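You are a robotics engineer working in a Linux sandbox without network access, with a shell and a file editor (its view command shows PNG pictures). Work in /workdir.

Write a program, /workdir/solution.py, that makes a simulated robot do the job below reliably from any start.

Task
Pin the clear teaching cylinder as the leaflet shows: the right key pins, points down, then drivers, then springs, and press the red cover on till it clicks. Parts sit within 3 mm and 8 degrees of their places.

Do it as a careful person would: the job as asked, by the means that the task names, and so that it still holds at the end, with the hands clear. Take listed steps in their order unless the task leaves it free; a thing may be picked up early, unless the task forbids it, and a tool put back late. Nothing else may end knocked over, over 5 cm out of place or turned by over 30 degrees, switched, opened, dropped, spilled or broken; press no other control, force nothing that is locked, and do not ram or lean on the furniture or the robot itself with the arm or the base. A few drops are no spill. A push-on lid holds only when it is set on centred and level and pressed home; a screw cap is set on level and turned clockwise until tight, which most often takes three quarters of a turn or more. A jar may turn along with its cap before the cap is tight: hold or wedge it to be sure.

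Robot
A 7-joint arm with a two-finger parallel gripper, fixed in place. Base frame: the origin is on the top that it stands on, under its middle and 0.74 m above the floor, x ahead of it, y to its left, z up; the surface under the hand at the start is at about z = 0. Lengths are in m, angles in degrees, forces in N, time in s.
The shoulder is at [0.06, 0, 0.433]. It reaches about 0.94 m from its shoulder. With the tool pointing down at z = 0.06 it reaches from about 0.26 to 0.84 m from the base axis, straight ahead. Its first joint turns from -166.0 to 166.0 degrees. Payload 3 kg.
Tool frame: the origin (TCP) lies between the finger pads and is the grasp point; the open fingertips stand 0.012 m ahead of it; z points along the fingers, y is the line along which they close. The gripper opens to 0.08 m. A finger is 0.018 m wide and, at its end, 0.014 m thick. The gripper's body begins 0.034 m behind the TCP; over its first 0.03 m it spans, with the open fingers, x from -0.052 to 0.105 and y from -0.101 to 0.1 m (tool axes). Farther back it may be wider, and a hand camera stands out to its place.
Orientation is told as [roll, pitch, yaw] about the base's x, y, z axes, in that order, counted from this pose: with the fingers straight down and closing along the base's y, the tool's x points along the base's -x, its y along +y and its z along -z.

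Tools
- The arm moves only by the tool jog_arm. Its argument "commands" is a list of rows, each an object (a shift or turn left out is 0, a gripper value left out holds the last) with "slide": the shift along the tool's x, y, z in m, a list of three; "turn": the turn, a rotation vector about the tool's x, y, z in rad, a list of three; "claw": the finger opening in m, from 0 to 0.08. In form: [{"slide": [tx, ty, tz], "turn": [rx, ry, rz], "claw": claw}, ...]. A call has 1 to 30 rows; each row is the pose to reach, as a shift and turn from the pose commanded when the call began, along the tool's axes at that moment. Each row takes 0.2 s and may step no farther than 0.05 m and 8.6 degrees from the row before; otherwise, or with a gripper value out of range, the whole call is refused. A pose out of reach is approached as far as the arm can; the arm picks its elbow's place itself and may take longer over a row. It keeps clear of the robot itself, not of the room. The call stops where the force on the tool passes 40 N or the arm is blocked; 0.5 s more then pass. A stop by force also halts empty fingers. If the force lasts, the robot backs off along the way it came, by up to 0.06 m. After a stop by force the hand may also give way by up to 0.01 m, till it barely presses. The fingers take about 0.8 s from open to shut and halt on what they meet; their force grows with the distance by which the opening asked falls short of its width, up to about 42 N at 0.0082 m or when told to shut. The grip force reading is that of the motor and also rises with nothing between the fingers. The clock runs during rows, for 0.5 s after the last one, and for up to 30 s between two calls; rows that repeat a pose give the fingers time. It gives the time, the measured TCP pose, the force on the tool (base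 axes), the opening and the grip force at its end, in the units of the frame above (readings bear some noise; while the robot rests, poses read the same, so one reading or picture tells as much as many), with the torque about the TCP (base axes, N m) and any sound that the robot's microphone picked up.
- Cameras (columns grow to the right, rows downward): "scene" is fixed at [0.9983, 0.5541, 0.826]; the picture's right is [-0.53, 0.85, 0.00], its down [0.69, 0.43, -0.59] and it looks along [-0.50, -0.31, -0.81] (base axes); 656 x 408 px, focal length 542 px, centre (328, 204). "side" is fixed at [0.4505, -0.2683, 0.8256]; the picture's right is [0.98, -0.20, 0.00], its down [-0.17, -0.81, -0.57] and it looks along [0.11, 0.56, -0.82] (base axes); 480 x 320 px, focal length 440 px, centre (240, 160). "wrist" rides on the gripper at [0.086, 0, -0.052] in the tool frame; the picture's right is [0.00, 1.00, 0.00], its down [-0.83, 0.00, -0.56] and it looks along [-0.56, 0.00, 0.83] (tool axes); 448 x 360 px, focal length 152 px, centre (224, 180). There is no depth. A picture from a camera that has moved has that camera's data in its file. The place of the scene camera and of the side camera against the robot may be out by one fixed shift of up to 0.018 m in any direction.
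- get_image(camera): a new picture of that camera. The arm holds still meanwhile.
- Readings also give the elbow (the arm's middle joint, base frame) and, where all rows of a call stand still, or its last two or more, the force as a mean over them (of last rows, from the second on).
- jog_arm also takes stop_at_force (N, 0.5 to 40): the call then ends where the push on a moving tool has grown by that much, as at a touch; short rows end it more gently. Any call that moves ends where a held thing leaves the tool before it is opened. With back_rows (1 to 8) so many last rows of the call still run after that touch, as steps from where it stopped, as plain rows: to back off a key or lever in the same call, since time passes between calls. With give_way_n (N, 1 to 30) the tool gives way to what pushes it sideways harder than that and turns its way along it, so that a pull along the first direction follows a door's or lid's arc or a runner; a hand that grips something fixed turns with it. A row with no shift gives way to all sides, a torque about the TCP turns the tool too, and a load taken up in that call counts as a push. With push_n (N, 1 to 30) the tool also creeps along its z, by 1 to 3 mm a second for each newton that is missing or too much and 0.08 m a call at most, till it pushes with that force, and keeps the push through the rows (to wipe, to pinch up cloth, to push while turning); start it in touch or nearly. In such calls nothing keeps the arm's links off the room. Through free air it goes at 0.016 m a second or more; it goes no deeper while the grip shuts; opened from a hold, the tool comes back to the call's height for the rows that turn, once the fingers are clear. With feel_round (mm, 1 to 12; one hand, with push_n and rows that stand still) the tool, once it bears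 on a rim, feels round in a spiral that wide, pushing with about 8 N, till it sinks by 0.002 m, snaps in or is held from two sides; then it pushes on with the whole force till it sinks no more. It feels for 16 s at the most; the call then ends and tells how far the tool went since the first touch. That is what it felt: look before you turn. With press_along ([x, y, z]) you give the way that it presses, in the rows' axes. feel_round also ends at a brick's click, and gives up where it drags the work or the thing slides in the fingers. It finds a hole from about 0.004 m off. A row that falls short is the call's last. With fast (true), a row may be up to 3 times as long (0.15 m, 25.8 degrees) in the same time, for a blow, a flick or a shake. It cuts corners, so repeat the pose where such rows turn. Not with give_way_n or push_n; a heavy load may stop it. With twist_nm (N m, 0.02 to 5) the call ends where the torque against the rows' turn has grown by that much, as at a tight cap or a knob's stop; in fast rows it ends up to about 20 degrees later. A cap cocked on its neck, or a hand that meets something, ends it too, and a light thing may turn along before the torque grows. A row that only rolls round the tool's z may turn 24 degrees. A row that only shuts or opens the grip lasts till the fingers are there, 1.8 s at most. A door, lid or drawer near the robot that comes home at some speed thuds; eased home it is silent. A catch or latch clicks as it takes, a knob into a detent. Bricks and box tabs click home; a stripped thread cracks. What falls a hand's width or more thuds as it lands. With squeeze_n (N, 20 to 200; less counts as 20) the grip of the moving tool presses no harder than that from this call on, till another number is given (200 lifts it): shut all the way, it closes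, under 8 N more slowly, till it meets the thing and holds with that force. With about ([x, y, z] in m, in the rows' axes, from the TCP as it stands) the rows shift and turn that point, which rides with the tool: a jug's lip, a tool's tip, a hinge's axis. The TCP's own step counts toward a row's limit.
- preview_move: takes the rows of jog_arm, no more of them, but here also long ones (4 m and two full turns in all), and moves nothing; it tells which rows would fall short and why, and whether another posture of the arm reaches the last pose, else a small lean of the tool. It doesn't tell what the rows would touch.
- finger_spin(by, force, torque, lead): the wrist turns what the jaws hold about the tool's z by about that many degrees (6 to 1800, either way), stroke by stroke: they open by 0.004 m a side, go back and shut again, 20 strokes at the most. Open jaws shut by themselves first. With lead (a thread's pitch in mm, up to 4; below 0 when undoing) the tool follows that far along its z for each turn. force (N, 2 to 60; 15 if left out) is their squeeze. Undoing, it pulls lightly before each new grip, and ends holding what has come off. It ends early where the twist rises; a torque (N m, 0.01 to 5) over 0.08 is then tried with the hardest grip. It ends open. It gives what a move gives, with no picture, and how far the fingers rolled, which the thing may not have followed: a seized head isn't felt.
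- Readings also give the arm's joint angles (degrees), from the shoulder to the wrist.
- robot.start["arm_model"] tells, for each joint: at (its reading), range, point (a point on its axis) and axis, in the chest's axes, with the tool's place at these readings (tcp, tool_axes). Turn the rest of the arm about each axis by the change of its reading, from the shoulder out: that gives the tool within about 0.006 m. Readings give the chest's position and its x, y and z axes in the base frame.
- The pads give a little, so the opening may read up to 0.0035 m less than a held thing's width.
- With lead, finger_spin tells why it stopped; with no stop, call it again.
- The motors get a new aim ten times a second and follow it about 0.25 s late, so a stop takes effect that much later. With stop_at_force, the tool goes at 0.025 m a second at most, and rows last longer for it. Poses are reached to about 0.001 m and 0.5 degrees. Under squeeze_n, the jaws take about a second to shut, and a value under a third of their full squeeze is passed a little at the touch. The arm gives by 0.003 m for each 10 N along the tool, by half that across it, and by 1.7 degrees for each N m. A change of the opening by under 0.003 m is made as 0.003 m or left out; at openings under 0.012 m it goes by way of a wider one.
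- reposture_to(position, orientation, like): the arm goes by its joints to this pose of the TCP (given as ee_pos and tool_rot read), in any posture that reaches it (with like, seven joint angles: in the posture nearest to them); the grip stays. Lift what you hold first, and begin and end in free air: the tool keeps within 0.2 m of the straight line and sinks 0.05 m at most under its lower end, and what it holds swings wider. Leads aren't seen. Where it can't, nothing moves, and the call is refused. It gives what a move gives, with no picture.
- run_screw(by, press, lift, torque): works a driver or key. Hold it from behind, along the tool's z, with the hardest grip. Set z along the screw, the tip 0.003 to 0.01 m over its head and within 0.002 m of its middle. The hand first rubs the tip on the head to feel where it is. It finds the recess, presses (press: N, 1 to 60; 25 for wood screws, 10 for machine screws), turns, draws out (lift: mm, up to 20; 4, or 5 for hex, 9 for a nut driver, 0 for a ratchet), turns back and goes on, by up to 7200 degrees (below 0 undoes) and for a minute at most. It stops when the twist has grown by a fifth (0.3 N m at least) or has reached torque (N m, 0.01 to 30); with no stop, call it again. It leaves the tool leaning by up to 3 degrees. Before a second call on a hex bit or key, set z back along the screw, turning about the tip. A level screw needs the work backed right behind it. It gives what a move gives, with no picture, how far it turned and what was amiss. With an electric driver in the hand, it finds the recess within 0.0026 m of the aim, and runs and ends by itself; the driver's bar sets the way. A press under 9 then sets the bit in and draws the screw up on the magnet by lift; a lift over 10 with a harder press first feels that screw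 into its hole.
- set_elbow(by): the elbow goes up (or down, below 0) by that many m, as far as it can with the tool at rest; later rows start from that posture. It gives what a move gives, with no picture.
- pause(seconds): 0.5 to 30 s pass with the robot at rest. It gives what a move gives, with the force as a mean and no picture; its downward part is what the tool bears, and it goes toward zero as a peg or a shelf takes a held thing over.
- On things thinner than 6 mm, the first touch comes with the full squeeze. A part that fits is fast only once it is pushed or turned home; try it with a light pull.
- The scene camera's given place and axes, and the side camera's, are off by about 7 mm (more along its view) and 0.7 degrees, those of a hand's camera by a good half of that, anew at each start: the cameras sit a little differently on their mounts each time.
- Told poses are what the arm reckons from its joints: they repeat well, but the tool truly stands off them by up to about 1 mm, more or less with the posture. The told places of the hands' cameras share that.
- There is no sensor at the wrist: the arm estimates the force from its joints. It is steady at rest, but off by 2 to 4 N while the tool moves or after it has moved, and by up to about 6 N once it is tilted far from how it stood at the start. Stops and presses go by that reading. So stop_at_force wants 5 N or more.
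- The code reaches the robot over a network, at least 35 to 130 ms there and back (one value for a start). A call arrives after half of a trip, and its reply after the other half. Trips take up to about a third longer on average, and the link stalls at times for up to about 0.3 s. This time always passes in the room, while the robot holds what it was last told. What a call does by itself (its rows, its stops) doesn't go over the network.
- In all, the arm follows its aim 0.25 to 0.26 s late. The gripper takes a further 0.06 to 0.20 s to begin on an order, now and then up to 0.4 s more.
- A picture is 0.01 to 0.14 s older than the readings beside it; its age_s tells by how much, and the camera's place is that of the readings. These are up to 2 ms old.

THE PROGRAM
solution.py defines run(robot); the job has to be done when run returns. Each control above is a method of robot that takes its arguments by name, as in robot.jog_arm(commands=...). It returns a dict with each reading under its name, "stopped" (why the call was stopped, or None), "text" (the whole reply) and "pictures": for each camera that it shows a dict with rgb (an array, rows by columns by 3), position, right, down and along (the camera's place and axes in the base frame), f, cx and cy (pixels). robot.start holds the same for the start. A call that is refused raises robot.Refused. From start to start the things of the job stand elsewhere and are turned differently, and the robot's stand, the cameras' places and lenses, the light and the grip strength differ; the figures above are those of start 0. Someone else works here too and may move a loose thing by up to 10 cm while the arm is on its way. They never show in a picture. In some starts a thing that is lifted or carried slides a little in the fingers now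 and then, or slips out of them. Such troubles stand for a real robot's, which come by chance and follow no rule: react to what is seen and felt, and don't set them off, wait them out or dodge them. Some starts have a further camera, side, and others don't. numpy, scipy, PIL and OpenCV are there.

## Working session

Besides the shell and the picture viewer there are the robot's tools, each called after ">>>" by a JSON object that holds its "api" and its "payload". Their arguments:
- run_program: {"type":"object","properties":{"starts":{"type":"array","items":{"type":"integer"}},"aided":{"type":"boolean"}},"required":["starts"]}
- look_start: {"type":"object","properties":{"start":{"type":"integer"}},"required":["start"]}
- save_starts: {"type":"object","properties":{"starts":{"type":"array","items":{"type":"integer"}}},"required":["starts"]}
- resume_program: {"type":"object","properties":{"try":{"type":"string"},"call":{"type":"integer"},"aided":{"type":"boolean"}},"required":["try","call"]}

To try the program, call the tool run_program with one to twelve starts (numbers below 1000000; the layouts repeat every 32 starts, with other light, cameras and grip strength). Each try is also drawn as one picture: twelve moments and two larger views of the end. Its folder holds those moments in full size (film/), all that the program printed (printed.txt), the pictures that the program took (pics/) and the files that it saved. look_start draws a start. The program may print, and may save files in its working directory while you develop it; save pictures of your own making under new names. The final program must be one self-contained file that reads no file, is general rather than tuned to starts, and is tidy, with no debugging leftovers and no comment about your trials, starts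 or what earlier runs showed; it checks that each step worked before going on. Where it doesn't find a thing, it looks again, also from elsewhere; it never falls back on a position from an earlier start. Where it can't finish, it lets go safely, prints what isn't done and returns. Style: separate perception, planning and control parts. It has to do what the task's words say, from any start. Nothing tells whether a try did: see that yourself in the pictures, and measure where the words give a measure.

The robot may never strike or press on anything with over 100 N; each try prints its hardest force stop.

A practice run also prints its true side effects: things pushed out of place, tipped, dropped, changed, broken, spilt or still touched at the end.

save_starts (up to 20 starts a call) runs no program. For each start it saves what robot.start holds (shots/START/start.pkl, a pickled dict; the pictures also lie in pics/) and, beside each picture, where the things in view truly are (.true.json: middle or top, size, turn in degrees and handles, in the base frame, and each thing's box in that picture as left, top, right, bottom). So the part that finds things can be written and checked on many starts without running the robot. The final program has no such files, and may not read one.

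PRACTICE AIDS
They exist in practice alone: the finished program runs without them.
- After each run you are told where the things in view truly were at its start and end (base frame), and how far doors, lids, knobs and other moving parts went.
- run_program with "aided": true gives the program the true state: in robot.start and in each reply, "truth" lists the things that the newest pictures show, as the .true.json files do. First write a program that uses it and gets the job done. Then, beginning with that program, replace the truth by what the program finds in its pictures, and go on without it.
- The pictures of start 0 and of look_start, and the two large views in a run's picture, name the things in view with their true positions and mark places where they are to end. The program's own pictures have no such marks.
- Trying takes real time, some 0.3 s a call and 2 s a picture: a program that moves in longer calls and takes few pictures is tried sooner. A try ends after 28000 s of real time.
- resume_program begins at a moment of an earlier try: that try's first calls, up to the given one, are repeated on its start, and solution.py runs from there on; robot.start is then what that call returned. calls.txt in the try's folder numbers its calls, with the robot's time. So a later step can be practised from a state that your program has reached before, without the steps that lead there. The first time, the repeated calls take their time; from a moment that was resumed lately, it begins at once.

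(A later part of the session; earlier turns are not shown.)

```bash
cd /workdir && cat build.sh && wc -l src/* && ls runs | tail -5 && cat body.py | head -80
```

```text
#!/bin/bash
cd /workdir; cat src/*.py > v/clean.py
if [ "$1" = clean ]; then cp v/clean.py solution.py; else cat v/clean.py devlog.py devtrace.py ${1:-body.py} > solution.py; fi
python3 -m py_compile solution.py
   288 src/a_head.py
   267 src/b_view.py
   117 src/c_cyl.py
    99 src/d_fix.py
    82 src/e_cover.py
   238 src/f_parts.py
   236 src/m_plan.py
   380 src/n_plan.py
   106 src/p_arm.py
   472 src/q_job.py
  2285 total
038_start34
039_start42
040_start46
041_start46
042_start46
main=run
def run(robot): dev_run(robot,main)
```

```bash
cd /workdir && cat src/q_job.py
```

```text
class GaveUp(Exception):
    """The job can't go on; the text says why."""


class Job:
    """The steps of the leaflet, each checked and, if need be, tried again."""

    def __init__(self, robot):
        self.arm = Arm(robot)
        self.bench = None
        self.steps = [(kind, n % 5) for n, kind in enumerate(KEY_PINS + ("driver",) * 5 + ("spring",) * 5)]
        self.tours = itertools.cycle(TOURS)
        self.taken_from = None  # the grasp of what is in the fingers
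        self.load = SMALL_LOAD  # points on the fingers and on what they hold
        self.home = None        # where the part of the present step was first taken from

    def planner(self, without=None):
        return Planner(self.arm.kinematics, self.bench, without)

    def rise(self):
        return self.arm.move(self.arm.pose.at_height(max(TRAVEL_Z, self.arm.pose.p[2])))

    def travel(self, goal, claw=None):
        """Go up, across and down to a pose.  False if the arm didn't get there."""
        way = self.planner().route(self.arm.pose, goal, self.load)
        if way is None or (self.arm.pose.p[2] < TRAVEL_Z - 0.005 and not self.rise()):
            return False
        self.arm.straighten()
        if not self.arm.move(*way[1:], claw=claw):
            return False
        self.arm.straighten()
        return goal.p[2] > TRAVEL_Z - 0.001 or self.arm.move(goal)

    def hover(self, pose, gap):
        """Go to just above a grasp.  If that fails, the grasp is avoided from now on."""
        if self.travel(pose.moved(APPROACH * UP), claw=gap):
            return True
        self.bench.failed_poses.append(pose)
        return False

    # ---- Finding things ----

    def find_cylinder(self):
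        """Find the cylinder from the room, then calibrate the hand camera on it."""
        arm = self.arm
        arm.move(arm.pose.at_height(max(0.31, arm.pose.p[2])))
        room = [View(arm.robot.start["pictures"]["scene"])]
        for _ in range(3):
            arm.untangle()
            places = [found for view in room for found in search_cylinder(view, view.on_level(view.centre, 0.05), 0.4, 2)]
            for _, place in sorted(places, key=lambda found: -found[0])[:2]:
                shots = self.circle_cylinder(place, room)
                if shots:
                    return shots
            arm.move(arm.kinematics.unwound(Pose(0.35 * heading(arm.kinematics.bearing(arm.pose.p)) + 0.45 * UP, arm.pose.yaw)))
            room = arm.look_from_room()
        raise GaveUp("the cylinder was not found")

    def circle_cylinder(self, place, room):
        """Pictures of the cylinder from four sides; None if it isn't at that place."""
        arm, bearing = self.arm, self.arm.kinematics.bearing(place.at([0, 0, 0]))
        if not arm.move(arm.kinematics.unwound(Pose(place.at([0, 0, 0.30]), bearing))):
            return None
        overview = arm.shoot()
        score, place = search_cylinder(hand_view(*overview, arm.mount), [place.x, place.y], 0.12)[0]
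        if score < 0.15:
            return None
        shots = []
        for swing in np.radians([-90, 0, 90, 180]):
            arm.move(arm.kinematics.unwound(Pose(place.at([0, 0, 0.20]), bearing + swing)))
            arm.straighten()
            shots.append(arm.shoot())
        fit = calibrate(shots, place)
        if fit is None:
            arm.move(arm.pose.at_height(0.31))
            return None
        arm.mount, place = fit
        views = [hand_view(*shot, arm.mount) for shot in shots + [overview]]
        self.bench = Bench(place, find_leaflet(views + room[:1], [place.x, place.y]))
        return shots

    def tour(self):
        """Pictures from all over the table."""
        poses = self.planner().lookouts(*next(self.tours))
        return [self.arm.shoot() for pose in poses if self.travel(pose, claw=0.08)]

    def survey(self, shots):
        """Bring the bench up to date from pictures taken all over it."""
        bench = self.bench
        centre, bench.cover = [bench.cylinder.x, bench.cylinder.y], None
        views = [hide_fixtures(hand_view(*shot, self.arm.mount), bench) for shot in shots]
        if not views:
            raise GaveUp("the arm can't get to where it sees the table")
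        bench.trays, bench.strips = find_holders(views, bench)
        bench.cover = locate_cover(views, bench, centre, 0.48)
        parts = find_parts([hide_fixtures(view, bench) for view in views], bench, centre, 0.46)
        name_brass(parts, bench, self.wanted("yellow") > 0)
        springs = rank_springs(parts, bench)
        count = max(self.wanted("spring"), sum(spring.score > SURE_SPRING for spring in springs))
        bench.parts = [part for part in parts if part.kind != "spring"] + springs[:count]
        bench.guesses = springs[count:count + 10]

    def prepare(self):
        shots = self.find_cylinder() + self.tour()
        self.arm.mount, self.bench.cylinder = calibrate(shots, self.bench.cylinder) or (self.arm.mount, self.bench.cylinder)
        self.survey(shots)

    def check_cylinder(self, view):
        """Bring the cylinder's place up to date from a view of its top."""
        cylinder = self.bench.cylinder
        if (view.origin - cylinder.at([0, 0, TOP_Z]))[2] < 0.05:
            return
        fit = fit_cylinder(view, cylinder, 0.008)
        if fit is None:
            fit = fit_cylinder(view, search_cylinder(view, [cylinder.x, cylinder.y], 0.12)[0][1], 0.004)
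        if fit:
            self.bench.cylinder = min((fit[0], fit[0].reversed()), key=lambda p: abs(wrap(p.yaw - cylinder.yaw)))

    # ---- Pins and springs ----

    def wanted(self, kind):
        """How many parts of a kind are still to go in."""
        return sum(step[0] == kind for step in self.steps)

    def candidates(self, kind):
        """The listed parts of a kind, the likeliest first, and no more than are wanted."""
        parts = sorted((part for part in self.bench.parts if part.kind == kind), key=lambda part: -part.score)
        return parts[:self.wanted(kind)]

    def is_ready(self, part):
        """Whether a part can go in as it is.  A key pin that fell may stand on its flat end."""
        if part.stands:
            return part.kind not in KEY_PINS or self.home is None or np.linalg.norm(part.centre - self.home) < 0.004
        return part.lies and not part.is_doubtful

    def choose(self, kind, index):
        """The grasp of a part of that kind, and the part as it is listed; None if there is none."""
        guesses = self.bench.guesses if kind == "spring" else []
        for parts in [self.candidates(kind)] + [[guess] for guess in guesses]:
            grasps = ((self.planner(part).grasp(part, index), part) for part in parts if self.is_ready(part))
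            pinches = ((self.planner(part).pinch(part), part) for part in parts)
            for option, part in itertools.chain(grasps, pinches):
                if option:
                    return option, part
        return None

    def approach(self, option, listed):
        """Look at a part from above and from near its grasp.  The grasp made exact, or None."""
        planner, part, views = self.planner(listed), option.part, []
        above = planner.viewpoint(part.centre, option.pose.yaw, 0.16)
        if above and self.travel(above, claw=option.gap):
            views.append(self.arm.look())
        if not self.hover(option.pose, option.gap):
            return None
        if planner.in_sight(option.pose, part) or not views:
            views.append(self.arm.look())
        seen = refit_part(views, part, self.bench)
        self.bench.forget(listed)
        if seen is None:
            return None
        exact = option.following(seen)
        is_as_planned = abs(seen.axis @ part.axis) > 0.95 if option.is_pinch else (
            seen.axis @ part.axis > 0.98 and self.is_ready(seen))
        if (not is_as_planned or np.linalg.norm(seen.centre - part.centre) > 0.004
                or planner.finger_room(exact.pose, exact.gap) < 0.0):
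            self.bench.parts.append(seen)
            return None
        return exact

    def holds(self, width):
        return -0.0035 < self.arm.gap - width < 0.0015

    def lift(self):
        """Draw what is held out of its place, and up.  False if it was lost."""
        return self.arm.move(self.arm.pose.moved(0.015 * UP), self.arm.pose.at_height(TRAVEL_Z))

    def release(self, gap):
        self.arm.grip(gap)
        self.taken_from, self.load = None, SMALL_LOAD
        self.rise()

    def take(self, option):
        """Shut the fingers on a part.  The part in the tool's frame, or None."""
        arm = self.arm
        self.taken_from = option
        if not arm.lower(option.pose, force=8, step=0.004) and arm.pose.p[2] > option.pose.p[2] + 0.002:
            self.bench.failed_poses.append(option.pose)
            return None
        arm.grip(0.0, squeeze_n=25 if option.part.stands else 35)
        if not (arm.gap > RADIUS if option.is_pinch else self.holds(2 * RADIUS)):
            return None
        if self.home is None:
            self.home = option.part.centre
        return arm.pose.gripping(option.part, arm.gap)

    def lay_down(self, held):
        """Lay a held part on the open table, where it can be seen and taken well."""
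        plan = self.planner().lay_down(held, self.arm.pose)
        if plan and self.travel(plan[0].moved(APPROACH * UP)):
            self.arm.lower(plan[0], force=6, step=0.003)
            self.release(self.arm.gap + 0.008)
            self.bench.parts.append(plan[1])
            return True
        return False

    def fetch(self, kind, index):
        """Lift a part so that it can go into a chamber.  The part in the tool's frame, or None."""
        for _ in range(16):
            choice = self.choose(kind, index)
            if choice is None:
                return None
            option = self.approach(*choice)
            if option is None:
                continue
            held = self.take(option)
            if held is None and self.arm.gap < RADIUS:  # nothing was there
                self.let_go()
            elif held is None or not self.lift():
                return None
            elif not option.is_pinch:
                return held
            elif not self.lay_down(held):
                return None
        return None

    def insert(self, held, index):
        """Carry a held part to a chamber and let it in.  False if it didn't get there."""
        arm = self.arm
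        mouth = self.planner().over_chamber(index, held, arm.pose)
        if mouth is None or not self.travel(mouth.at_height(TRAVEL_Z)):
            return False
        for attempt in range(4):
            self.check_cylinder(arm.look())
            if not self.holds(2 * RADIUS):
                return False
            mouth = mouth.placing(held.foot, self.bench.cylinder.at(chamber(index)))
            inside = mouth.at_height(TOP_Z + tips_below(mouth.pitch) + 0.0015)
            arm.lower(mouth.moved(0.003 * UP), force=7, step=0.004)
            if not arm.lower(inside) and self.holds(2 * RADIUS):
                arm.feel_round(4 + attempt, 6)
            miss = arm.pose.p - inside.p
            if miss[2] < 0.002 and np.hypot(*miss[:2]) < 0.009 and self.holds(2 * RADIUS):
                self.release(0.021)
                return True
            self.rise()
        return False

    def is_in(self, kind, index):
        """Whether a part is seen in its chamber, from where the hand is or else from the front."""
        for attempt in range(2):
            front = attempt and self.planner().over_chamber(index, Part(kind, 0.01 * UP, -UP), self.arm.pose)
            if not attempt or (front and self.travel(front.at_height(TRAVEL_Z - 0.02), claw=0.03)):
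                view = self.arm.look()
                self.check_cylinder(view)
                if shows_in_chamber(view, kind, index, self.bench.cylinder):
                    return True
        return False

    def let_go(self):
        """Put what is in the fingers back where it came from, and lift the hand."""
        arm, option = self.arm, self.taken_from
        if option is None:
            self.rise()
            return
        arm.follow([arm.pose])  # fingers that have just lost their hold are still shutting
        if arm.gap > 0.008 and arm.pose.p[2] > option.pose.p[2] + 0.003:
            if self.travel(option.pose.moved(APPROACH * UP)):
                arm.lower(option.pose, step=0.003)
        self.release(max(option.gap, arm.gap + 0.006))

    def clear_top(self, kind):
        """Feel along the cylinder's top for a part that came to rest there.  True if there was one."""
        arm, cylinder = self.arm, self.bench.cylinder
        for index in range(5):
            pose = self.planner().fingertips_at(cylinder.at(chamber(index, TOP_Z + 0.002)))
            if not (arm.move(pose, claw=0.07, stop_at_force=10) if index else self.travel(pose, claw=0.07)):
                break
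            arm.grip(0.0, squeeze_n=25)
            if arm.gap > RADIUS:
                part = Part(kind, cylinder.at(chamber(index, TOP_Z + RADIUS)), cylinder.axes[:, 0], score=1.0)
                held = arm.pose.gripping(part, arm.gap)
                if self.lift():
                    self.lay_down(held)
                return True
            arm.grip(0.07)
        return False

    def all_on_table(self, kind):
        """Whether as many parts of a kind are in sight as are still to go in."""
        sure = [part for part in self.candidates(kind) if kind != "spring" or part.score > SURE_SPRING]
        return len(sure) == self.wanted(kind)

    def fill(self, kind, index):
        """Get one part into a chamber."""
        self.home = None
        for _ in range(10):
            held = self.fetch(kind, index)
            let_in = held and self.insert(held, index)
            if let_in and self.is_in(kind, index):
                return
            self.let_go()
            self.survey(self.tour())
            if self.home is not None and not self.all_on_table(kind):
                if self.is_in(kind, index) or (not self.clear_top(kind) and let_in):
                    return
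        raise GaveUp(f"no {kind} could be put into chamber {index + 1}")

    # ---- The cover ----

    def find_cover(self):
        """Look for the cover on the cylinder, else all over the table."""
        cylinder = self.bench.cylinder
        seat = Solid(cylinder.at([0, 0, COVER_SEAT_Z]), cylinder.axes)
        if self.travel(self.planner().fingertips_at(seat.centre).at_height(0.20), claw=0.08):
            view = self.arm.look()
            guess = refit_cover(view, seat) or search_cover([view], seat.centre, 0.16, TOP_Z - 0.003)
            self.bench.cover = guess and refit_cover(view, guess)
        if self.bench.cover is None:
            self.survey(self.tour())

    def approach_cover(self, pose, gap):
        """Look at the cover from above a pose that was planned for it.  The pose made exact, or None."""
        planned = self.bench.cover
        if not self.hover(pose, gap):
            return None
        seen = self.bench.cover = refit_cover(self.arm.look(), planned)
        if seen is None or np.abs(seen.at(COVER_CORNERS) - planned.at(COVER_CORNERS)).max() > 0.006:
            return None
        swing = Rotation.from_matrix(seen.axes @ planned.axes.T).as_rotvec()[2]
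        return replace(pose, p=seen.centre + turn("z", swing) @ (pose.p - planned.centre), yaw=pose.yaw + swing)

    def drag_cover(self, start, end):
        """Draw the cover over the table with the fingertips, to where it can be taken."""
        arm, touch = self.arm, self.approach_cover(start, 0.0)
        if touch:
            arm.lower(touch.moved(0.002 * UP), force=8, step=0.004)
            arm.bear_down([arm.pose] * 8, 8)
            arm.bear_down(arm.pose.towards(end.moved(arm.pose.p - start.p), 0.005, np.radians(2)), 8)
            arm.move(arm.pose.moved(APPROACH * UP))
            self.bench.cover = locate_cover([arm.look()], self.bench, arm.pose.p, 0.12)

    def take_cover(self, option):
        """Pick the cover up.  Its place in the tool's frame, or None."""
        arm, pose = self.arm, self.approach_cover(option.pose, option.gap)
        if pose is None:
            return None
        cover, self.bench.cover = self.bench.cover, None
        arm.lower(pose, force=8, step=0.004)
        arm.grip(0.0, squeeze_n=200)
        held = arm.pose.relative(cover)
        self.taken_from, self.load = replace(option, pose=pose), cover_load(held)
        is_held = self.holds(extent(cover, pose.axes[:, 1])) if is_level(cover) else arm.gap > 0.012
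        return held if is_held and self.lift() else None

    def see_held_cover(self, held, view):
        """The cover in the tool's frame, as a view shows it."""
        seen = fit_in_hand(view, self.arm.pose.carrying(held), self.arm.pose)
        return self.arm.pose.relative(seen) if seen else held

    def set_cover_down(self, held, place):
        """Carry the held cover to a place on the table and let go of it there."""
        arm, planner, width = self.arm, self.planner(), self.arm.gap
        if self.travel(planner.bringing(squared(held, ACROSS), place).moved(APPROACH * UP)) and self.holds(width):
            pose = planner.bringing(squared(self.see_held_cover(held, arm.look()), ACROSS), place)
            arm.lower(pose.moved(0.006 * UP), force=8, step=0.004)
            arm.lower(pose.moved(-0.001 * UP), force=6, step=0.001)
            self.release(width + 0.015)
            self.bench.cover = place

    def seat_cover(self, held):
        """Carry the held cover to the cylinder, slip it over the top and let go of it there."""
        arm, width = self.arm, self.arm.gap
        for attempt in range(6):
            seat, aside = self.planner().over_top(held, arm.pose), -0.055 * self.bench.cylinder.axes[:, 1]
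            if seat is None or not self.travel(seat.moved(aside).at_height(TRAVEL_Z)):
                return
            view = arm.look()
            held = self.see_held_cover(held, view)
            view.hide(arm.pose.carrying(held).at(COVER_CORNERS * [1.02, 1.1, 1.2]))
            self.check_cylinder(view)
            seat = self.planner().over_top(held, arm.pose)
            if seat is None or not self.holds(width) or not arm.move(seat.at_height(TRAVEL_Z)):
                return
            arm.lower(seat.moved(0.011 * UP), force=8, step=0.004)
            arm.lower(seat, force=6, step=0.001)
            for feel in (False, True):
                if feel:
                    arm.feel_round(3 + attempt, 8)
                if not self.holds(width):
                    return
                held = self.see_held_cover(held, arm.look())
                if arm.has_clicked or is_down(arm.pose.carrying(held), self.bench.cylinder):
                    self.release(0.046)
                    return

    def press_cover(self):
        """Press on the seated cover, harder each time, till it clicks."""
        arm = self.arm
        for along, forces in ((0.0, (15, 25, 33, 40)), (-0.035, (25, 35)), (0.035, (25, 35))):
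            rest = self.planner().fingertips_at(self.bench.cover.at([along, 0, COVER_SIZE[2] / 2]))
            if arm.has_clicked or not self.travel(rest.moved(0.008 * UP), claw=0.0):
                break
            for force in forces:
                arm.lower(rest.moved(-0.016 * UP), force=force, step=0.001)
                arm.move(rest.moved(0.004 * UP))
                if arm.has_clicked:
                    break
        self.bench.cover = None

    def move_cover(self, may_drag):
        """Take the cover to the cylinder; or turn it if it isn't face up; or draw it nearer if it is hard to take."""
        cover = self.bench.cover
        planner = self.planner(cover)
        if is_face_up(cover):
            grasp, place = planner.cover_grasp(cover), None
        else:
            grasp, place = planner.cover_turn(cover) or planner.cover_shift(cover) or (None, None)
        needs_drag = not grasp or (may_drag and not place)
        stroke = needs_drag and not stands_on_end(cover) and planner.cover_drag(cover, grasp)
        if stroke:
            self.drag_cover(*stroke)
        elif grasp:
            held = self.take_cover(grasp)
            if held and place:
                self.set_cover_down(held, place)
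            elif held:
                self.seat_cover(held)
        else:
            self.bench.cover = None
        self.let_go()

    def put_cover_on(self):
        """Do what the cover's place calls for, till it has clicked and is seen to be on."""
        self.arm.has_clicked, presses = False, 0
        for attempt in range(30):
            cover, cylinder = self.bench.cover, self.bench.cylinder
            if cover is None:
                self.find_cover()
            elif self.arm.has_clicked and cover.centre[2] > TOP_Z - 0.01:
                return
            elif not is_down(cover, cylinder):
                self.arm.has_clicked = False
                self.move_cover(may_drag=attempt < 5 and cover.centre[2] < BOARD_Z)
            elif presses < 2:
                presses += 1
                self.press_cover()
            else:
                raise GaveUp("the cover is on but did not click")
        raise GaveUp("the cover could not be put on")

    def work(self):
        self.prepare()
        while self.steps:
            self.fill(*self.steps[0])
            del self.steps[0]
        self.put_cover_on()

    def stand_clear(self):
        self.let_go()
        self.arm.move(self.arm.pose.at_height(max(0.25, self.arm.pose.p[2])))


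def run(robot):
    job = Job(robot)
    try:
        job.work()
        print("Done: the key pins, drivers and springs are in, and the cover has clicked.")
    except (GaveUp, robot.Refused) as reason:
        left = [f"{kind} in chamber {index + 1}" for kind, index in job.steps] + ["the cover"]
        print(f"Stopped: {reason}. Not done: {', '.join(left)}.")
    finally:
        job.stand_clear()
```

```bash
cd /workdir && cat src/p_arm.py && awk 'length>120{print FILENAME": "FNR": "length}' src/*.py; python3 -m pyflakes v/clean.py 2>&1 | head
```

```text
# =============================================================================
# Control
# =============================================================================

class Arm:
    """Moves the tool by absolute poses and takes pictures."""

    def __init__(self, robot):
        self.robot, self.reading = robot, robot.start
        self.kinematics = Kinematics(robot.start)
        self.mount = np.zeros(6)
        self.has_clicked = False

    @property
    def pose(self):
        roll, pitch, yaw = np.radians(self.reading["tool_rot"])
        return self.kinematics.unwound(Pose(np.array(self.reading["ee_pos"]), yaw, pitch, roll))

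    @property
    def gap(self):
        return self.reading["finger_gap"]

    def follow(self, poses, claw=None, **options):
        """Go through poses, one in each row.  False if the arm was stopped or would not go."""
        start = self.pose
        rows = [{"slide": start.local(pose.p).tolist(),
                 "turn": Rotation.from_matrix(start.axes.T @ pose.axes).as_rotvec().tolist(),
                 **({} if claw is None else {"claw": claw})} for pose in poses]
        try:
            self.reading = self.robot.jog_arm(commands=rows, **options)
        except self.robot.Refused:
            return False
        self.has_clicked |= bool(re.search(r"heard:.*(snap|click)", self.reading["text"]))
        return not self.reading["stopped"]

    def move(self, *goals, step=0.04, **options):
        """Go from pose to pose in straight lines.  False if the arm didn't get there."""
        poses = [self.pose]
        for goal in goals:
            poses += poses[-1].towards(goal, step, np.radians(7.5)) + [goal]
        del poses[0]
        while poses:
            turned = np.cumsum([0] + [abs(b.yaw - a.yaw) + abs(b.pitch - a.pitch) for a, b in zip(poses, poses[1:30])])
            count = np.searchsorted(turned, np.radians(100))
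            if not self.follow(poses[:count], **options) or np.linalg.norm(self.pose.p - poses[count - 1].p) > 0.006:
                return False
            del poses[:count]
            if poses:
                self.straighten()
                poses[:1] = self.pose.towards(poses[0], step, np.radians(7.5))
        return True

    @property
    def joints(self):
        return np.radians(self.reading["joint angles"])

    def take_postures(self, postures):
        """Go by the joints from posture to posture, as far as the robot finds a way."""
        for joints in postures:
            tcp, tool, _, _ = self.kinematics.forward(joints)
            angles = Rotation.from_matrix(tool @ FINGERS_DOWN).as_euler("xyz", degrees=True)
            try:
                self.reading = self.robot.reposture_to(position=tcp.tolist(), orientation=angles.tolist(),
                                                       like=np.degrees(joints).tolist())
            except self.robot.Refused:
                return
            if self.reading["stopped"]:
                return

    def straighten(self):
        """Straight moves twist the arm bit by bit; in free air, this takes it back to its plain posture."""
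        if self.pose.p[2] > TRAVEL_Z - 0.03:
            self.take_postures(self.kinematics.way_to_plain(self.pose, self.joints))

    def untangle(self):
        """Get the arm into its plain posture, wherever it has started."""
        self.take_postures(self.kinematics.way_off_post(self.joints))
        self.straighten()

    def lower(self, goal, force=5, step=0.0015):
        """Go straight down to a pose, gently.  False if the tool met something before."""
        return self.move(goal.at_height(self.pose.p[2] - 0.0005), goal, step=step, stop_at_force=force)

    def bear_down(self, poses, push, **options):
        """Go through poses while pushing straight down."""
        return self.follow(poses, push_n=push, press_along=(self.pose.axes.T @ -UP).tolist(), **options)

    def feel_round(self, width, push):
        self.bear_down([self.pose] * 3, push, feel_round=width)

    def grip(self, claw, **options):
        self.follow([self.pose], claw, **options)

    def shoot(self):
        """A picture from the hand, with the pose and the opening that go with it."""
        return self.robot.get_image(camera="wrist")["pictures"]["wrist"], self.pose, self.gap

    def look(self):
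        return hand_view(*self.shoot(), self.mount)

    def look_from_room(self):
        """New views from the fixed cameras."""
        cameras = [name for name in ("scene", "side") if name in self.robot.start["pictures"]]
        return [View(self.robot.get_image(camera=name)["pictures"][name]) for name in cameras]


src/e_cover.py: 66: 121
src/n_plan.py: 184: 125
src/n_plan.py: 201: 123
src/q_job.py: 50: 122
src/q_job.py: 55: 128
src/q_job.py: 105: 124
python3.13: No module named pyflakes
```

```bash
cd /workdir && cat src/a_head.py
```

```text
"""Pin a clear teaching cylinder: key pins, drivers, springs, then the cover.

The file has four parts: the shapes of the things, perception, planning and
control.  Lengths are in metres, angles in radians unless a name says otherwise.
"""
import itertools
import re
from dataclasses import dataclass, field, replace
from functools import cached_property

import cv2
import numpy as np
from scipy import ndimage
from scipy.optimize import least_squares, minimize
from scipy.spatial.transform import Rotation

# =============================================================================
# Shapes of the things
# =============================================================================

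# The cylinder's frame: x runs from the key's bow along the row of chambers.
TOP_Z = 0.128                        # the face with the chambers' mouths
SHEAR_Z = 0.081                      # where the right key pins end
PITCH = 0.021
OUTLINE = np.array([0.1225, 0.025])  # the white line round that face
RING_RADIUS = 0.0093                 # the brass ring round each mouth
PLATE_SIZE, PLATE_X = np.array([0.194, 0.109]), -0.012
BOW_CENTRE, BOW_RADIUS = np.array([-0.099, 0.0, 0.049]), 0.033
BARREL_CENTRE, BARREL_LENGTH, BARREL_RADIUS = np.array([0.0, 0.0, 0.050]), 0.134, 0.039
BOARD_Z = 0.010                      # about the height of the plate, the tray and the strips

TABLE_EDGE_Y = -0.25

TRAY_SIZE = np.array([0.180, 0.102])
STRIP_SIZE = np.array([0.211, 0.044])
SOCKET_Z, RIM_Z = 0.004, 0.012       # floor and rim of the sockets in the tray and the strips
COVER_SIZE = np.array([0.131, 0.033, 0.016])
COVER_CORNERS = np.array(list(itertools.product((-1, 1), repeat=3))) * COVER_SIZE / 2
COVER_WALL = 0.003
COVER_SEAT_Z = 0.129                 # its middle, once it is down over the cylinder's top
LEAFLET_SIZE, LEAFLET_LEAN = np.array([0.420, 0.297]), np.radians(30)

RADIUS = 0.007                       # of all pins and springs
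POINT_LENGTH, POINT_RADIUS, BEVEL = 0.0042, 0.0028, 0.0013
LENGTH = {"orange": 0.019, "red": 0.022, "yellow": 0.025, "green": 0.028, "blue": 0.031,
          "purple": 0.034, "pink": 0.037, "driver": 0.022, "spring": 0.024}
KEY_PINS = ("green", "red", "purple", "yellow", "blue")  # the leaflet's order, from the bow

HUE = {"red": -3, "orange": 22, "driver": 40, "yellow": 50, "green": 146,  # degrees
       "blue": -141, "purple": -86, "pink": -25}

UP = np.array([0.0, 0.0, 1.0])


def unit(v):
    return v / np.linalg.norm(v, axis=-1, keepdims=True)


def turn(axis, angle):
    """Rotation matrix about a named axis."""
    return Rotation.from_euler(axis, angle).as_matrix()


def heading(yaw):
    return np.array([np.cos(yaw), np.sin(yaw), 0.0])


def wrap(angle, period=2 * np.pi):
    return (angle + period / 2) % period - period / 2


def grid(*axes):
    return np.array(list(itertools.product(*axes)), float)


CIRCLE = np.array([heading(angle) for angle in np.radians(np.arange(0, 360, 15))])


@dataclass
class Flat:
    """The place of a thing that rests level."""
    x: float
    y: float
    yaw: float

    @property
    def axes(self):
        return turn("z", self.yaw)

    def at(self, local):
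        """Base frame places of points given in the thing's frame."""
        return np.asarray(local, float) @ self.axes.T + [self.x, self.y, 0.0]

    def local(self, points):
        return (np.asarray(points, float) - [self.x, self.y, 0.0]) @ self.axes

    def covers(self, point, size):
        return bool((np.abs(self.local(point)[:2]) < size[:2] / 2).all())

    def reversed(self):
        return Flat(self.x, self.y, wrap(self.yaw + np.pi))


@dataclass
class Solid:
    """The place of a thing that may lean: its middle and its axes."""
    centre: np.ndarray
    axes: np.ndarray

    def at(self, local):
        return np.asarray(local) @ self.axes.T + self.centre

    def changed(self, change):
        """Shifted along and turned about its own axes."""
        return Solid(self.at(change[:3]), self.axes @ Rotation.from_rotvec(change[3:6]).as_matrix())

    def moved(self, shift):
        return Solid(self.centre + shift, self.axes)

    @property
    def flat(self):
        return Flat(*self.centre[:2], np.arctan2(self.axes[1, 0], self.axes[0, 0]))


@dataclass(eq=False)
class Part:
    """A pin or a spring.  Its axis runs from the end that goes in first to the other."""
    kind: str
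    centre: np.ndarray
    axis: np.ndarray = field(default_factory=UP.copy)
    score: float = 0.0  # how well it fits the pictures
    yellowness: float = 0.0
    is_doubtful: bool = False  # which end is its point could not be seen

    @property
    def length(self):
        return LENGTH[self.kind]

    @property
    def stands(self):
        return self.axis[2] > 0.99

    @property
    def lies(self):
        return abs(self.axis[2]) < 0.1

    @property
    def leans(self):
        return not self.stands and not self.lies

    @property
    def is_in_socket(self):
        return self.stands and abs(self.foot[2] - SOCKET_Z) < 0.002

    @property
    def half_height(self):
        return self.length / 2 * abs(self.axis[2]) + RADIUS * np.hypot(*self.axis[:2])

    @property
    def foot(self):
        return self.centre - self.axis * self.length / 2

    @property
    def head(self):
        return self.centre + self.axis * self.length / 2

    @property
    def axes(self):
        across = unit(np.cross(UP, self.axis) + [0, 1e-9, 0])
        return np.c_[np.cross(across, self.axis), across, self.axis]

    @property
    def solid(self):
        return Solid(self.centre, self.axes)

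    def corners(self, sunk=0.0):
        """Points in its own frame that span the part, but for what is sunk in a socket."""
        half, bevel = self.length / 2, 0.0008 if self.kind == "spring" else BEVEL
        rings = [(RADIUS - bevel, half), (RADIUS, half - bevel)]
        if sunk or self.kind in ("driver", "spring"):
            rings += [(RADIUS, max(sunk, bevel) - half), (RADIUS - bevel, sunk - half)]
        else:
            rings += [(RADIUS, POINT_LENGTH - half), (POINT_RADIUS, -half)]
        return np.concatenate([radius * CIRCLE + z * UP for radius, z in rings])

    def covers(self, point):
        """Whether a point lies so near, seen from above, that no other part can be there."""
        along = np.clip((point - self.centre) @ self.axis, -self.length / 2, self.length / 2)
        return np.linalg.norm((self.centre + along * self.axis - point)[:2]) < 1.6 * RADIUS

    def moved(self, shift):
        return replace(self, centre=self.centre + shift)

    def swung(self, about_vertical, upward=0.0):
        tipped = self.axes @ turn("y", -upward)[:, 2]
        return replace(self, axis=turn("z", about_vertical) @ tipped)

    def reversed(self):
        return replace(self, axis=-self.axis)


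def chamber(index, z=TOP_Z):
    """A point on a chamber's axis, in the cylinder's frame."""
    return np.array([(index - 2) * PITCH, 0.0, z])


def seated(kind, index, cylinder):
    """A part where it belongs, in a chamber."""
    head = SHEAR_Z + {"driver": LENGTH["driver"], "spring": LENGTH["driver"] + LENGTH["spring"]}.get(kind, 0.0)
    return Part(kind, cylinder.at(chamber(index, head - LENGTH[kind] / 2)))


# The cover's frame: x runs along it, z out of its closed face.

def extent(cover, direction):
    """The cover's size along that of its axes which is nearest to a direction."""
    return COVER_SIZE[np.abs(direction @ cover.axes).argmax()]


def is_level(cover):
    return np.abs(cover.axes[2]).max() > 0.995


def is_face_up(cover):
    return cover.axes[2, 2] > 0.985


def stands_on_end(cover):
    return abs(cover.axes[2, 0]) > 0.7


def rolled(cover, angle):
    return cover.changed(np.array([0, 0, 0, angle, 0, 0]))


def squared(cover, normal):
    """The cover, turned the short way till one of its sides faces in a direction."""
    index = np.abs(normal @ cover.axes).argmax()
    side = cover.axes[:, index] * np.sign(normal @ cover.axes[:, index])
    righting = Rotation.from_rotvec(unit(np.cross(side, normal) + 1e-12) * np.arccos(min(side @ normal, 1.0)))
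    return Solid(cover.centre, righting.as_matrix() @ cover.axes)


def settled(cover):
    """The cover as it would rest on the bare table, on the side that is lowest now."""
    return Solid(np.r_[cover.centre[:2], extent(cover, UP) / 2], squared(cover, UP).axes)


def is_down(cover, cylinder):
    """Whether the cover has slipped over the cylinder's top on all sides."""
    rim = cylinder.local(cover.at(COVER_CORNERS[::2]))
    return np.abs(rim[:, :2].mean(0)).max() < 0.007 and TOP_Z - 0.012 < rim[:, 2].max() < TOP_Z - 0.002


@dataclass
class Bench:
    """What is known of the things on the table."""
    cylinder: Flat
    leaflet: Flat = None
    trays: list = field(default_factory=list)
    strips: list = field(default_factory=list)
    cover: Solid = None
    parts: list = field(default_factory=list)
    guesses: list = field(default_factory=list)       # what else looks a bit like a spring
    failed_poses: list = field(default_factory=list)  # where the hand did not get to

    def forget(self, part):
        (self.parts if part in self.parts else self.guesses).remove(part)

    @property
    def dark_boards(self):
        """(place, size) of the cylinder's plate and the tray."""
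        plate = Flat(*self.cylinder.at([PLATE_X, 0, 0])[:2], self.cylinder.yaw)
        return [(plate, PLATE_SIZE)] + [(tray, TRAY_SIZE) for tray in self.trays]

    @property
    def boards(self):
        return self.dark_boards + [(strip, STRIP_SIZE) for strip in self.strips]

    def resting(self, part):
        """The part at the height that it has on the table, on a board or in a socket."""
        floor = 0.0
        for index, (place, size) in enumerate(self.boards):
            if place.covers(part.centre, size):
                floor = SOCKET_Z if index and not part.lies else BOARD_Z
        return part.moved((floor + part.half_height - part.centre[2]) * UP)
```

```bash
cd /workdir && cat src/b_view.py src/c_cyl.py
```

```text
# =============================================================================
# Perception
# =============================================================================

def read_pixels(image, pixels):
    """An image's values at fractional pixels; zero outside it."""
    pixels = np.atleast_2d(np.clip(pixels, -10, 1e4)).astype(np.float32)
    rows = pixels.reshape(-1, *pixels.shape[-2:])
    values = cv2.remap(image, rows[..., 0], rows[..., 1], cv2.INTER_LINEAR)
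    return values.reshape(pixels.shape[:-1] + image.shape[2:])


class View:
    """A picture with its camera.  `mount` corrects the told place and axes."""

    def __init__(self, picture, mount=None, hidden=None):
        self.rgb = np.ascontiguousarray(picture["rgb"], dtype=np.float32)
        u, _, vt = np.linalg.svd(np.array([picture[k] for k in ("right", "down", "along")]).T)
        self.told = np.array(picture["position"], float), u @ vt
        self.f = picture["f"]
        self.centre = np.array([picture["cx"], picture["cy"]]) - 0.5
        self.free = np.ones(self.rgb.shape[:2], np.float32)
        if hidden is not None:
            self.free[hidden] = 0.0
        self.set_mount(np.zeros(6) if mount is None else mount)

    def set_mount(self, mount):
        origin, axes = self.told
        self.origin = origin + axes @ mount[:3]
        self.axes = axes @ Rotation.from_rotvec(mount[3:]).as_matrix()

    def project(self, points):
        local = (np.asarray(points) - self.origin) @ self.axes
        return local[..., :2] / np.maximum(local[..., 2:], 1e-4) * self.f + self.centre

    def rays(self, pixels):
        xy = (np.asarray(pixels, float) - self.centre) / self.f
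        return np.concatenate([xy, np.ones_like(xy[..., :1])], -1) @ self.axes.T

    def on_level(self, pixels, z):
        rays = self.rays(pixels)
        return self.origin + rays * (z - self.origin[2]) / np.minimum(rays[..., 2:], -1e-3)

    def scale(self, point):
        """Pixels for each metre at a point."""
        return self.f / max((point - self.origin) @ self.axes[:, 2], 1e-3)

    def sample(self, image, points):
        """The values of a picture-sized array where the points appear; zero outside."""
        return read_pixels(image, self.project(points))

    def sees(self, points):
        return self.sample(self.free, points) > 0.99

    def hide(self, points):
        """Mask the part of the picture that a convex thing with these corners takes up."""
        depths = (points - self.origin) @ self.axes[:, 2] - 0.01
        cuts = [a + (b - a) * da / (da - db)
                for (a, da), (b, db) in itertools.combinations(zip(points, depths), 2) if da * db < 0]
        corners = np.array(list(points[depths > 0]) + cuts)
        if len(corners) > 2:
            cv2.fillConvexPoly(self.free, cv2.convexHull(np.round(self.project(corners)).astype(np.int32)), 0.0)

    @property
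    def white(self):
        return self.rgb.min(2)

    @property
    def grey(self):
        return self.rgb.mean(2)

    @property
    def brass(self):
        return self.rgb @ np.array([0.7, 0.3, -1.0], np.float32)

    @cached_property
    def tint(self):
        """Colour as a plane vector: its direction is the hue, its length the saturation."""
        tint = self.rgb @ np.float32([[1, 0], [-0.5, 0.866], [-0.5, -0.866]])
        grey = self.grey
        levels, sample = grey[self.free > 0][::5], tint[self.free > 0][::5]
        bands = np.array_split(np.argsort(levels), 6)[:5]
        for channel in (0, 1):  # most things are grey: take off the cast that they have at each brightness
            tint[..., channel] -= np.interp(grey, [np.median(levels[band]) for band in bands],
                                            [np.median(sample[band, channel]) for band in bands])
        return tint / (self.rgb.max(2, keepdims=True) + 10)

    @cached_property
    def wire(self):
        """High where thin dark and bright lines lie close together, as in a spring."""
        tone, disc = np.log(self.grey + 10), cv2.getStructuringElement(cv2.MORPH_ELLIPSE, (5, 5))
        lines = cv2.morphologyEx(tone, cv2.MORPH_CLOSE, disc) - cv2.morphologyEx(tone, cv2.MORPH_OPEN, disc)
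        grain = np.median(lines[self.free > 0])
        return np.tanh(np.maximum(blur(lines, 0.6) - grain, 0) / (0.06 + 2.5 * grain))

    def evidence(self, kind):
        """From 0 to 1, how much each pixel looks like a part of that kind."""
        if kind == "spring":
            return self.wire
        along, across = np.moveaxis(self.tint @ turn("z", np.radians(HUE[kind]))[:2, :2], 2, 0)
        return np.tanh(np.maximum(along - 0.7 * np.abs(across), 0) / 0.3).astype(np.float32)


def blur(image, sigma):
    return cv2.GaussianBlur(image, (0, 0), sigma)


class Chart:
    """A square patch of a level plane, on which pictures are laid out as seen from above."""

    def __init__(self, centre, half, cell):
        self.cell = cell
        self.corner = np.asarray(centre[:2]) - half
        steps = np.arange(int(2 * half / cell) + 1) * cell
        self.x, self.y = np.meshgrid(self.corner[0] + steps, self.corner[1] + steps)

    def points(self, z):
        return np.stack([self.x, self.y, np.full_like(self.x, z)], -1)

    def lay_out(self, view, image, z):
        return view.sample(image, self.points(z))

    def read(self, chart, points):
        cells = (points[:, :2] - self.corner) / self.cell
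        return ndimage.map_coordinates(chart, cells.T[::-1], order=1)

    def mean_over(self, chart, local, yaw):
        """At each cell, the chart's mean over a pattern of points turned by yaw."""
        cells = np.round((local @ turn("z", yaw).T)[:, :2] / self.cell).astype(int)
        reach = np.abs(cells).max()
        kernel = np.zeros((2 * reach + 1, 2 * reach + 1), np.float32)
        np.add.at(kernel, (cells[:, 1] + reach, cells[:, 0] + reach), 1.0 / len(cells))
        return cv2.filter2D(chart, -1, kernel, borderType=cv2.BORDER_CONSTANT)

    def best_places(self, score_at, yaws, count, apart):
        """The best (score, place) pairs, no two of them nearer than `apart`."""
        best = np.full(self.x.shape, -np.inf, np.float32)
        best_yaw = np.zeros_like(best)
        for yaw in yaws:
            score = score_at(yaw)
            best_yaw[score > best] = yaw
            best = np.maximum(best, score)
        places = []
        for _ in range(count):
            i = np.unravel_index(best.argmax(), best.shape)
            places.append((float(best[i]), Flat(self.x[i], self.y[i], float(best_yaw[i]))))
            best[np.hypot(self.x - self.x[i], self.y - self.y[i]) < apart] = -np.inf
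        return places


def rectangle_rim(size, spacing, corner=0.002):
    """Points along a rectangle's sides, and the outward normals there."""
    points, normals = [], []
    for axis, sign in itertools.product((0, 1), (-1, 1)):
        reach = size[1 - axis] / 2 - corner
        for along in np.linspace(-reach, reach, max(3, int(2 * reach / spacing))):
            point, normal = np.zeros(3), np.zeros(3)
            point[axis], point[1 - axis], normal[axis] = sign * size[axis] / 2, along, sign
            points.append(point)
            normals.append(normal)
    return np.array(points), np.array(normals)


def ridge_offsets(profiles, step, width, reach):
    """Offset and strength of the brightest line that crosses each profile."""
    sigma = width / step
    return peak_offsets(-ndimage.gaussian_filter1d(profiles, sigma, axis=1, order=2) * sigma ** 2,
                        step, reach)


def peak_offsets(response, step, reach):
    """Offset from the middle and height of each row's peak; no height if it has none."""
    middle, span = response.shape[1] // 2, int(round(reach / step))
    index = response[:, middle - span:middle + span + 1].argmax(1) + middle - span
    before, peak, after = (response[np.arange(len(index)), index + k] for k in (-1, 0, 1))
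    fine = np.clip(0.5 * (before - after) / np.minimum(before - 2 * peak + after, -1e-6), -1, 1)
    return (index - middle + fine) * step, np.where((peak >= before) & (peak >= after), peak, 0.0)


@dataclass
class Marks:
    """Pixels at which the lines of a model were found, with the lines' normals."""
    local: np.ndarray
    pixels: np.ndarray
    normals: np.ndarray

    @staticmethod
    def found(view, local, points, normals, tangents, offsets, good):
        along = view.project(points + 1e-4 * tangents) - view.project(points)
        across = unit(np.stack([along[:, 1], -along[:, 0]], 1) + 1e-12)
        pixels = view.project(points + offsets[:, None] * normals)
        return Marks(local[good], pixels[good], across[good])

    def misses(self, view, points):
        return ((view.project(points) - self.pixels) * self.normals).sum(1)


def robust_fit(residuals, start, scale=0.3):
    return least_squares(residuals, start, loss="cauchy", f_scale=scale, x_scale=1e-3, max_nfev=60).x


def outline(view, solid, corners, spacing):
    """Points of a convex thing (its own frame) on its outline in a view, and the normals there."""
    pixels = view.project(solid.at(corners))
    hull = cv2.convexHull(pixels.astype(np.float32), returnPoints=False)[:, 0]
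    sides = pixels[np.roll(hull, -1)] - pixels[hull]
    ends = np.r_[0, np.cumsum(np.linalg.norm(sides, axis=1))]
    along = np.interp(np.linspace(0, ends[-1], int(np.clip(ends[-1] / spacing, 24, 300)), endpoint=False),
                      ends, np.arange(len(ends)))
    side, share = along.astype(int), (along % 1)[:, None]
    return (corners[hull[side]] * (1 - share) + corners[np.roll(hull, -1)[side]] * share,
            unit(sides[side, ::-1] * [1, -1] + 1e-12))


def mark_outline(view, image, solid, corners, reach):
    """Find where an image falls off across a thing's outline; also how many points were in sight."""
    step = 0.25
    local, normals = outline(view, solid, corners, 2.0)
    pixels = view.project(solid.at(local))
    lines = pixels[:, None] + np.arange(-reach - 2, reach + 2.1, step)[None, :, None] * normals[:, None]
    falls = -ndimage.gaussian_filter1d(read_pixels(image, lines), 0.7 / step, axis=1, order=1) / step
    offsets, strength = peak_offsets(falls, step, reach)
    seen = (read_pixels(view.free, lines) > 0.99).all(1)
    good = seen & (strength > 4.0)
    return Marks(local[good], (pixels + offsets[:, None] * normals)[good], normals[good]), seen.sum()


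def fit_outline(views, stages, guess, corners, leeway):
    """A convex thing near a guess, and by how many pixels each point of its outline is missed.

    The guess may be off by about `leeway` along and about its axes.  Each stage gives the
    views' images, how far from the outline to search in them, and the size of a fair miss.
    """
    def misses(x):
        solid = guess.changed(x * leeway)
        return np.concatenate([m.misses(view, solid.at(m.local)) for view, (m, _) in zip(views, found)])

    x = np.zeros(6)
    for images, reach, scale in stages:
        found = [mark_outline(view, image, guess.changed(x * leeway), corners, reach)
                 for view, image in zip(views, images)]
        if sum(len(marks.local) for marks, _ in found) < 20:
            return guess, np.array([np.inf])
        for _ in range(3):
            weights = 1 / np.hypot(1, misses(x) / scale)
            x = least_squares(lambda x: np.r_[weights * misses(x), x], x).x
    unmarked = sum(seen - len(marks.local) for marks, seen in found)
    return guess.changed(x * leeway), np.r_[np.abs(misses(x)), [np.inf] * unmarked]


def hand_view(picture, pose, gap, mount):
    """A view from the hand camera, placed by the tool's pose, with the palm and the fingers masked."""
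    def seated(origin, axes):
        return dict(picture, position=origin, right=axes[:, 0], down=axes[:, 1], along=axes[:, 2])

    bare = View(seated(CAMERA_PLACE, CAMERA_AXES), mount)
    hidden = np.zeros(bare.free.shape, np.uint8)
    hidden[int(bare.project([0.022, 0.0, -0.032])[1]):] = 1
    for side in (-1, 1):
        for part in (FINGER[:, 2] > -0.0091, FINGER[:, 2] < -0.0089):
            corners = bare.project((FINGER[part] + [0, gap / 2, 0]) * [1, side, 1])
            cv2.fillConvexPoly(hidden, cv2.convexHull(np.round(corners).astype(np.int32)), 1)
    margin = 5 if mount.any() else 15
    return View(seated(pose.at(CAMERA_PLACE), pose.axes @ CAMERA_AXES), mount,
                cv2.dilate(hidden, np.ones((margin, margin), np.uint8)) > 0)


# ---- The cylinder -----------------------------------------------------------

def top_pattern():
    """Points and normals of the white outline and the brass rings, and which are brass."""
    points, normals = rectangle_rim(OUTLINE, 0.0025)
    angles = np.radians(np.r_[np.linspace(28, 152, 12), np.linspace(208, 332, 12)])
    radial = np.array([heading(a) for a in angles])
    rings = np.concatenate([chamber(k, 0.0) + RING_RADIUS * radial for k in range(5)])
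    is_ring = np.arange(len(points) + len(rings)) >= len(points)
    return np.r_[points, rings] + TOP_Z * UP, np.r_[normals, np.tile(radial, (5, 1))], is_ring


TOP_POINTS, TOP_NORMALS, IS_RING = top_pattern()


def search_cylinder(view, centre, half, count=1):
    """Likely places of the cylinder in a patch, each with a score of about 0 to 1."""
    chart = Chart(centre, half, 0.0015)
    lines = []
    for image, full in ((view.white, 20.0), (view.brass, 8.0)):
        laid = chart.lay_out(view, image, TOP_Z)
        ridges = np.clip((blur(laid, 0.6) - blur(laid, 2.0)) / full, -1, 1)
        lines.append(ridges * (chart.lay_out(view, view.free, TOP_Z) > 0.99))
    rings = TOP_POINTS[IS_RING]
    sides = [TOP_POINTS[~IS_RING & (sign * TOP_POINTS[:, 1] > 0)] for sign in (-1, 1)]

    def score_at(yaw):
        terms = [chart.mean_over(lines[0], side, yaw) for side in sides]
        terms.append(chart.mean_over(lines[1], rings, yaw))
        return np.cbrt(np.prod(np.maximum(terms, 0), 0))

    places = chart.best_places(score_at, np.radians(np.arange(0, 180, 2.0)), count, 0.06)
    return [(score, bow_first(view, place)) for score, place in places]


def bow_first(view, place):
    """Of the two ways round, the one that has the key's bow where it is seen."""
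    angles = np.linspace(0, np.pi, 15)
    arc = np.stack([np.cos(angles), 0 * angles, np.sin(angles)], 1)
    bow = np.concatenate([BOW_CENTRE + share * BOW_RADIUS * arc for share in (0.5, 0.7, 0.9)])
    brass = view.brass - np.median(view.brass)
    return max((place, place.reversed()), key=lambda p: np.median(view.sample(brass, p.at(bow))))


def mark_top(view, points, normals, reach):
    """Find the outline and the rings near the given points of the cylinder's top."""
    step = 0.00025
    across = np.arange(-reach - 0.003, reach + 0.003 + step / 2, step)
    lines = points[:, None] + across[None, :, None] * normals[:, None]
    profiles = np.where(IS_RING[:, None], view.sample(view.brass, lines), view.sample(view.white, lines))
    offsets, strength = ridge_offsets(profiles, step, 0.0008, reach)
    seen = view.sees(lines).all(1)
    good = seen & (strength > np.where(IS_RING, 3.0, 6.0))
    return Marks.found(view, TOP_POINTS, points, normals, np.cross(normals, UP), offsets, good), seen


def fit_cylinder(view, guess, reach=0.012, free_height=False):
    """The cylinder's place near a guess, with the marks that show it; None if it isn't there."""
    lines = [np.clip((image - blur(image, 2.5)) / full, -1, 1)
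             for image, full in ((view.white, 20.0), (view.brass, 10.0))]
    steps = np.arange(-reach, reach + 1e-6, 0.001)
    lifts = np.arange(-0.012, 0.0121, 0.002) if free_height else [0.0]
    shifts = np.array(list(itertools.product(steps, steps, [0.0])))
    best = -np.inf, None
    for lift, swing in itertools.product(lifts, np.radians([-4, -2, 0, 2, 4])):
        points = replace(guess, yaw=guess.yaw + swing).at(TOP_POINTS[::3] + lift * UP) + shifts[:, None]
        ring = IS_RING[::3]
        score = view.sample(lines[0], points[:, ~ring]).sum(1) + view.sample(lines[1], points[:, ring]).sum(1)
        if score.max() > best[0]:
            dx, dy, _ = shifts[score.argmax()]
            best = score.max(), np.array([guess.x + dx, guess.y + dy, guess.yaw + swing, lift])

    def misses(x):
        lift_penalty = 0.0 if free_height else x[3] / 0.002
        return np.r_[marks.misses(view, Flat(*x[:3]).at(marks.local + x[3] * UP)), lift_penalty]

    x = best[1]
    for search in (0.002, 0.001):
        place = Flat(*x[:3])
        marks, seen = mark_top(view, place.at(TOP_POINTS + x[3] * UP), TOP_NORMALS @ place.axes.T, search)
        if len(marks.local) < 50:
            return None
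        x = robust_fit(misses, x)
    if (np.abs(misses(x)) < 0.5).sum() < max(45, 0.45 * seen.sum()):
        return None
    return Flat(*x[:3]), marks


def calibrate_mount(views, all_marks, guess):
    """The hand camera's true seat on its mount, and the cylinder's place, from several views."""
    def misses(x):
        terms = []
        for view, marks in zip(views, all_marks):
            view.set_mount(x[3:])
            terms.append(marks.misses(view, Flat(*x[:3]).at(marks.local)))
        return np.concatenate(terms)

    x = np.r_[guess.x, guess.y, guess.yaw, np.zeros(6)]
    for scale in (10.0, 2.0, 0.5, 0.3, 0.3):
        weights = 1 / np.hypot(1, misses(x) / scale)
        x = least_squares(lambda x: np.r_[weights * misses(x), x[3:] / 0.005], x, x_scale=1e-3).x
    return x[3:], Flat(*x[:3]), float(np.median(np.abs(misses(x))))


def calibrate(shots, guess):
    """The mount and the cylinder's place from pictures of the hand camera; None if they don't agree."""
    mount = np.zeros(6)
    for first in (True, False, False):
        views = [hand_view(*shot, mount) for shot in (shots[:4] if first else shots)]
        fits = [fit_cylinder(view, guess, 0.016 if first else 0.004, first) for view in views]
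        seen = [(view, fit[1]) for view, fit in zip(views, fits) if fit]
        if len(seen) < (2 if first else 3):
            return None
        mount, guess, miss = calibrate_mount(*zip(*seen), guess)
    return (mount, guess) if miss < 0.35 else None
```

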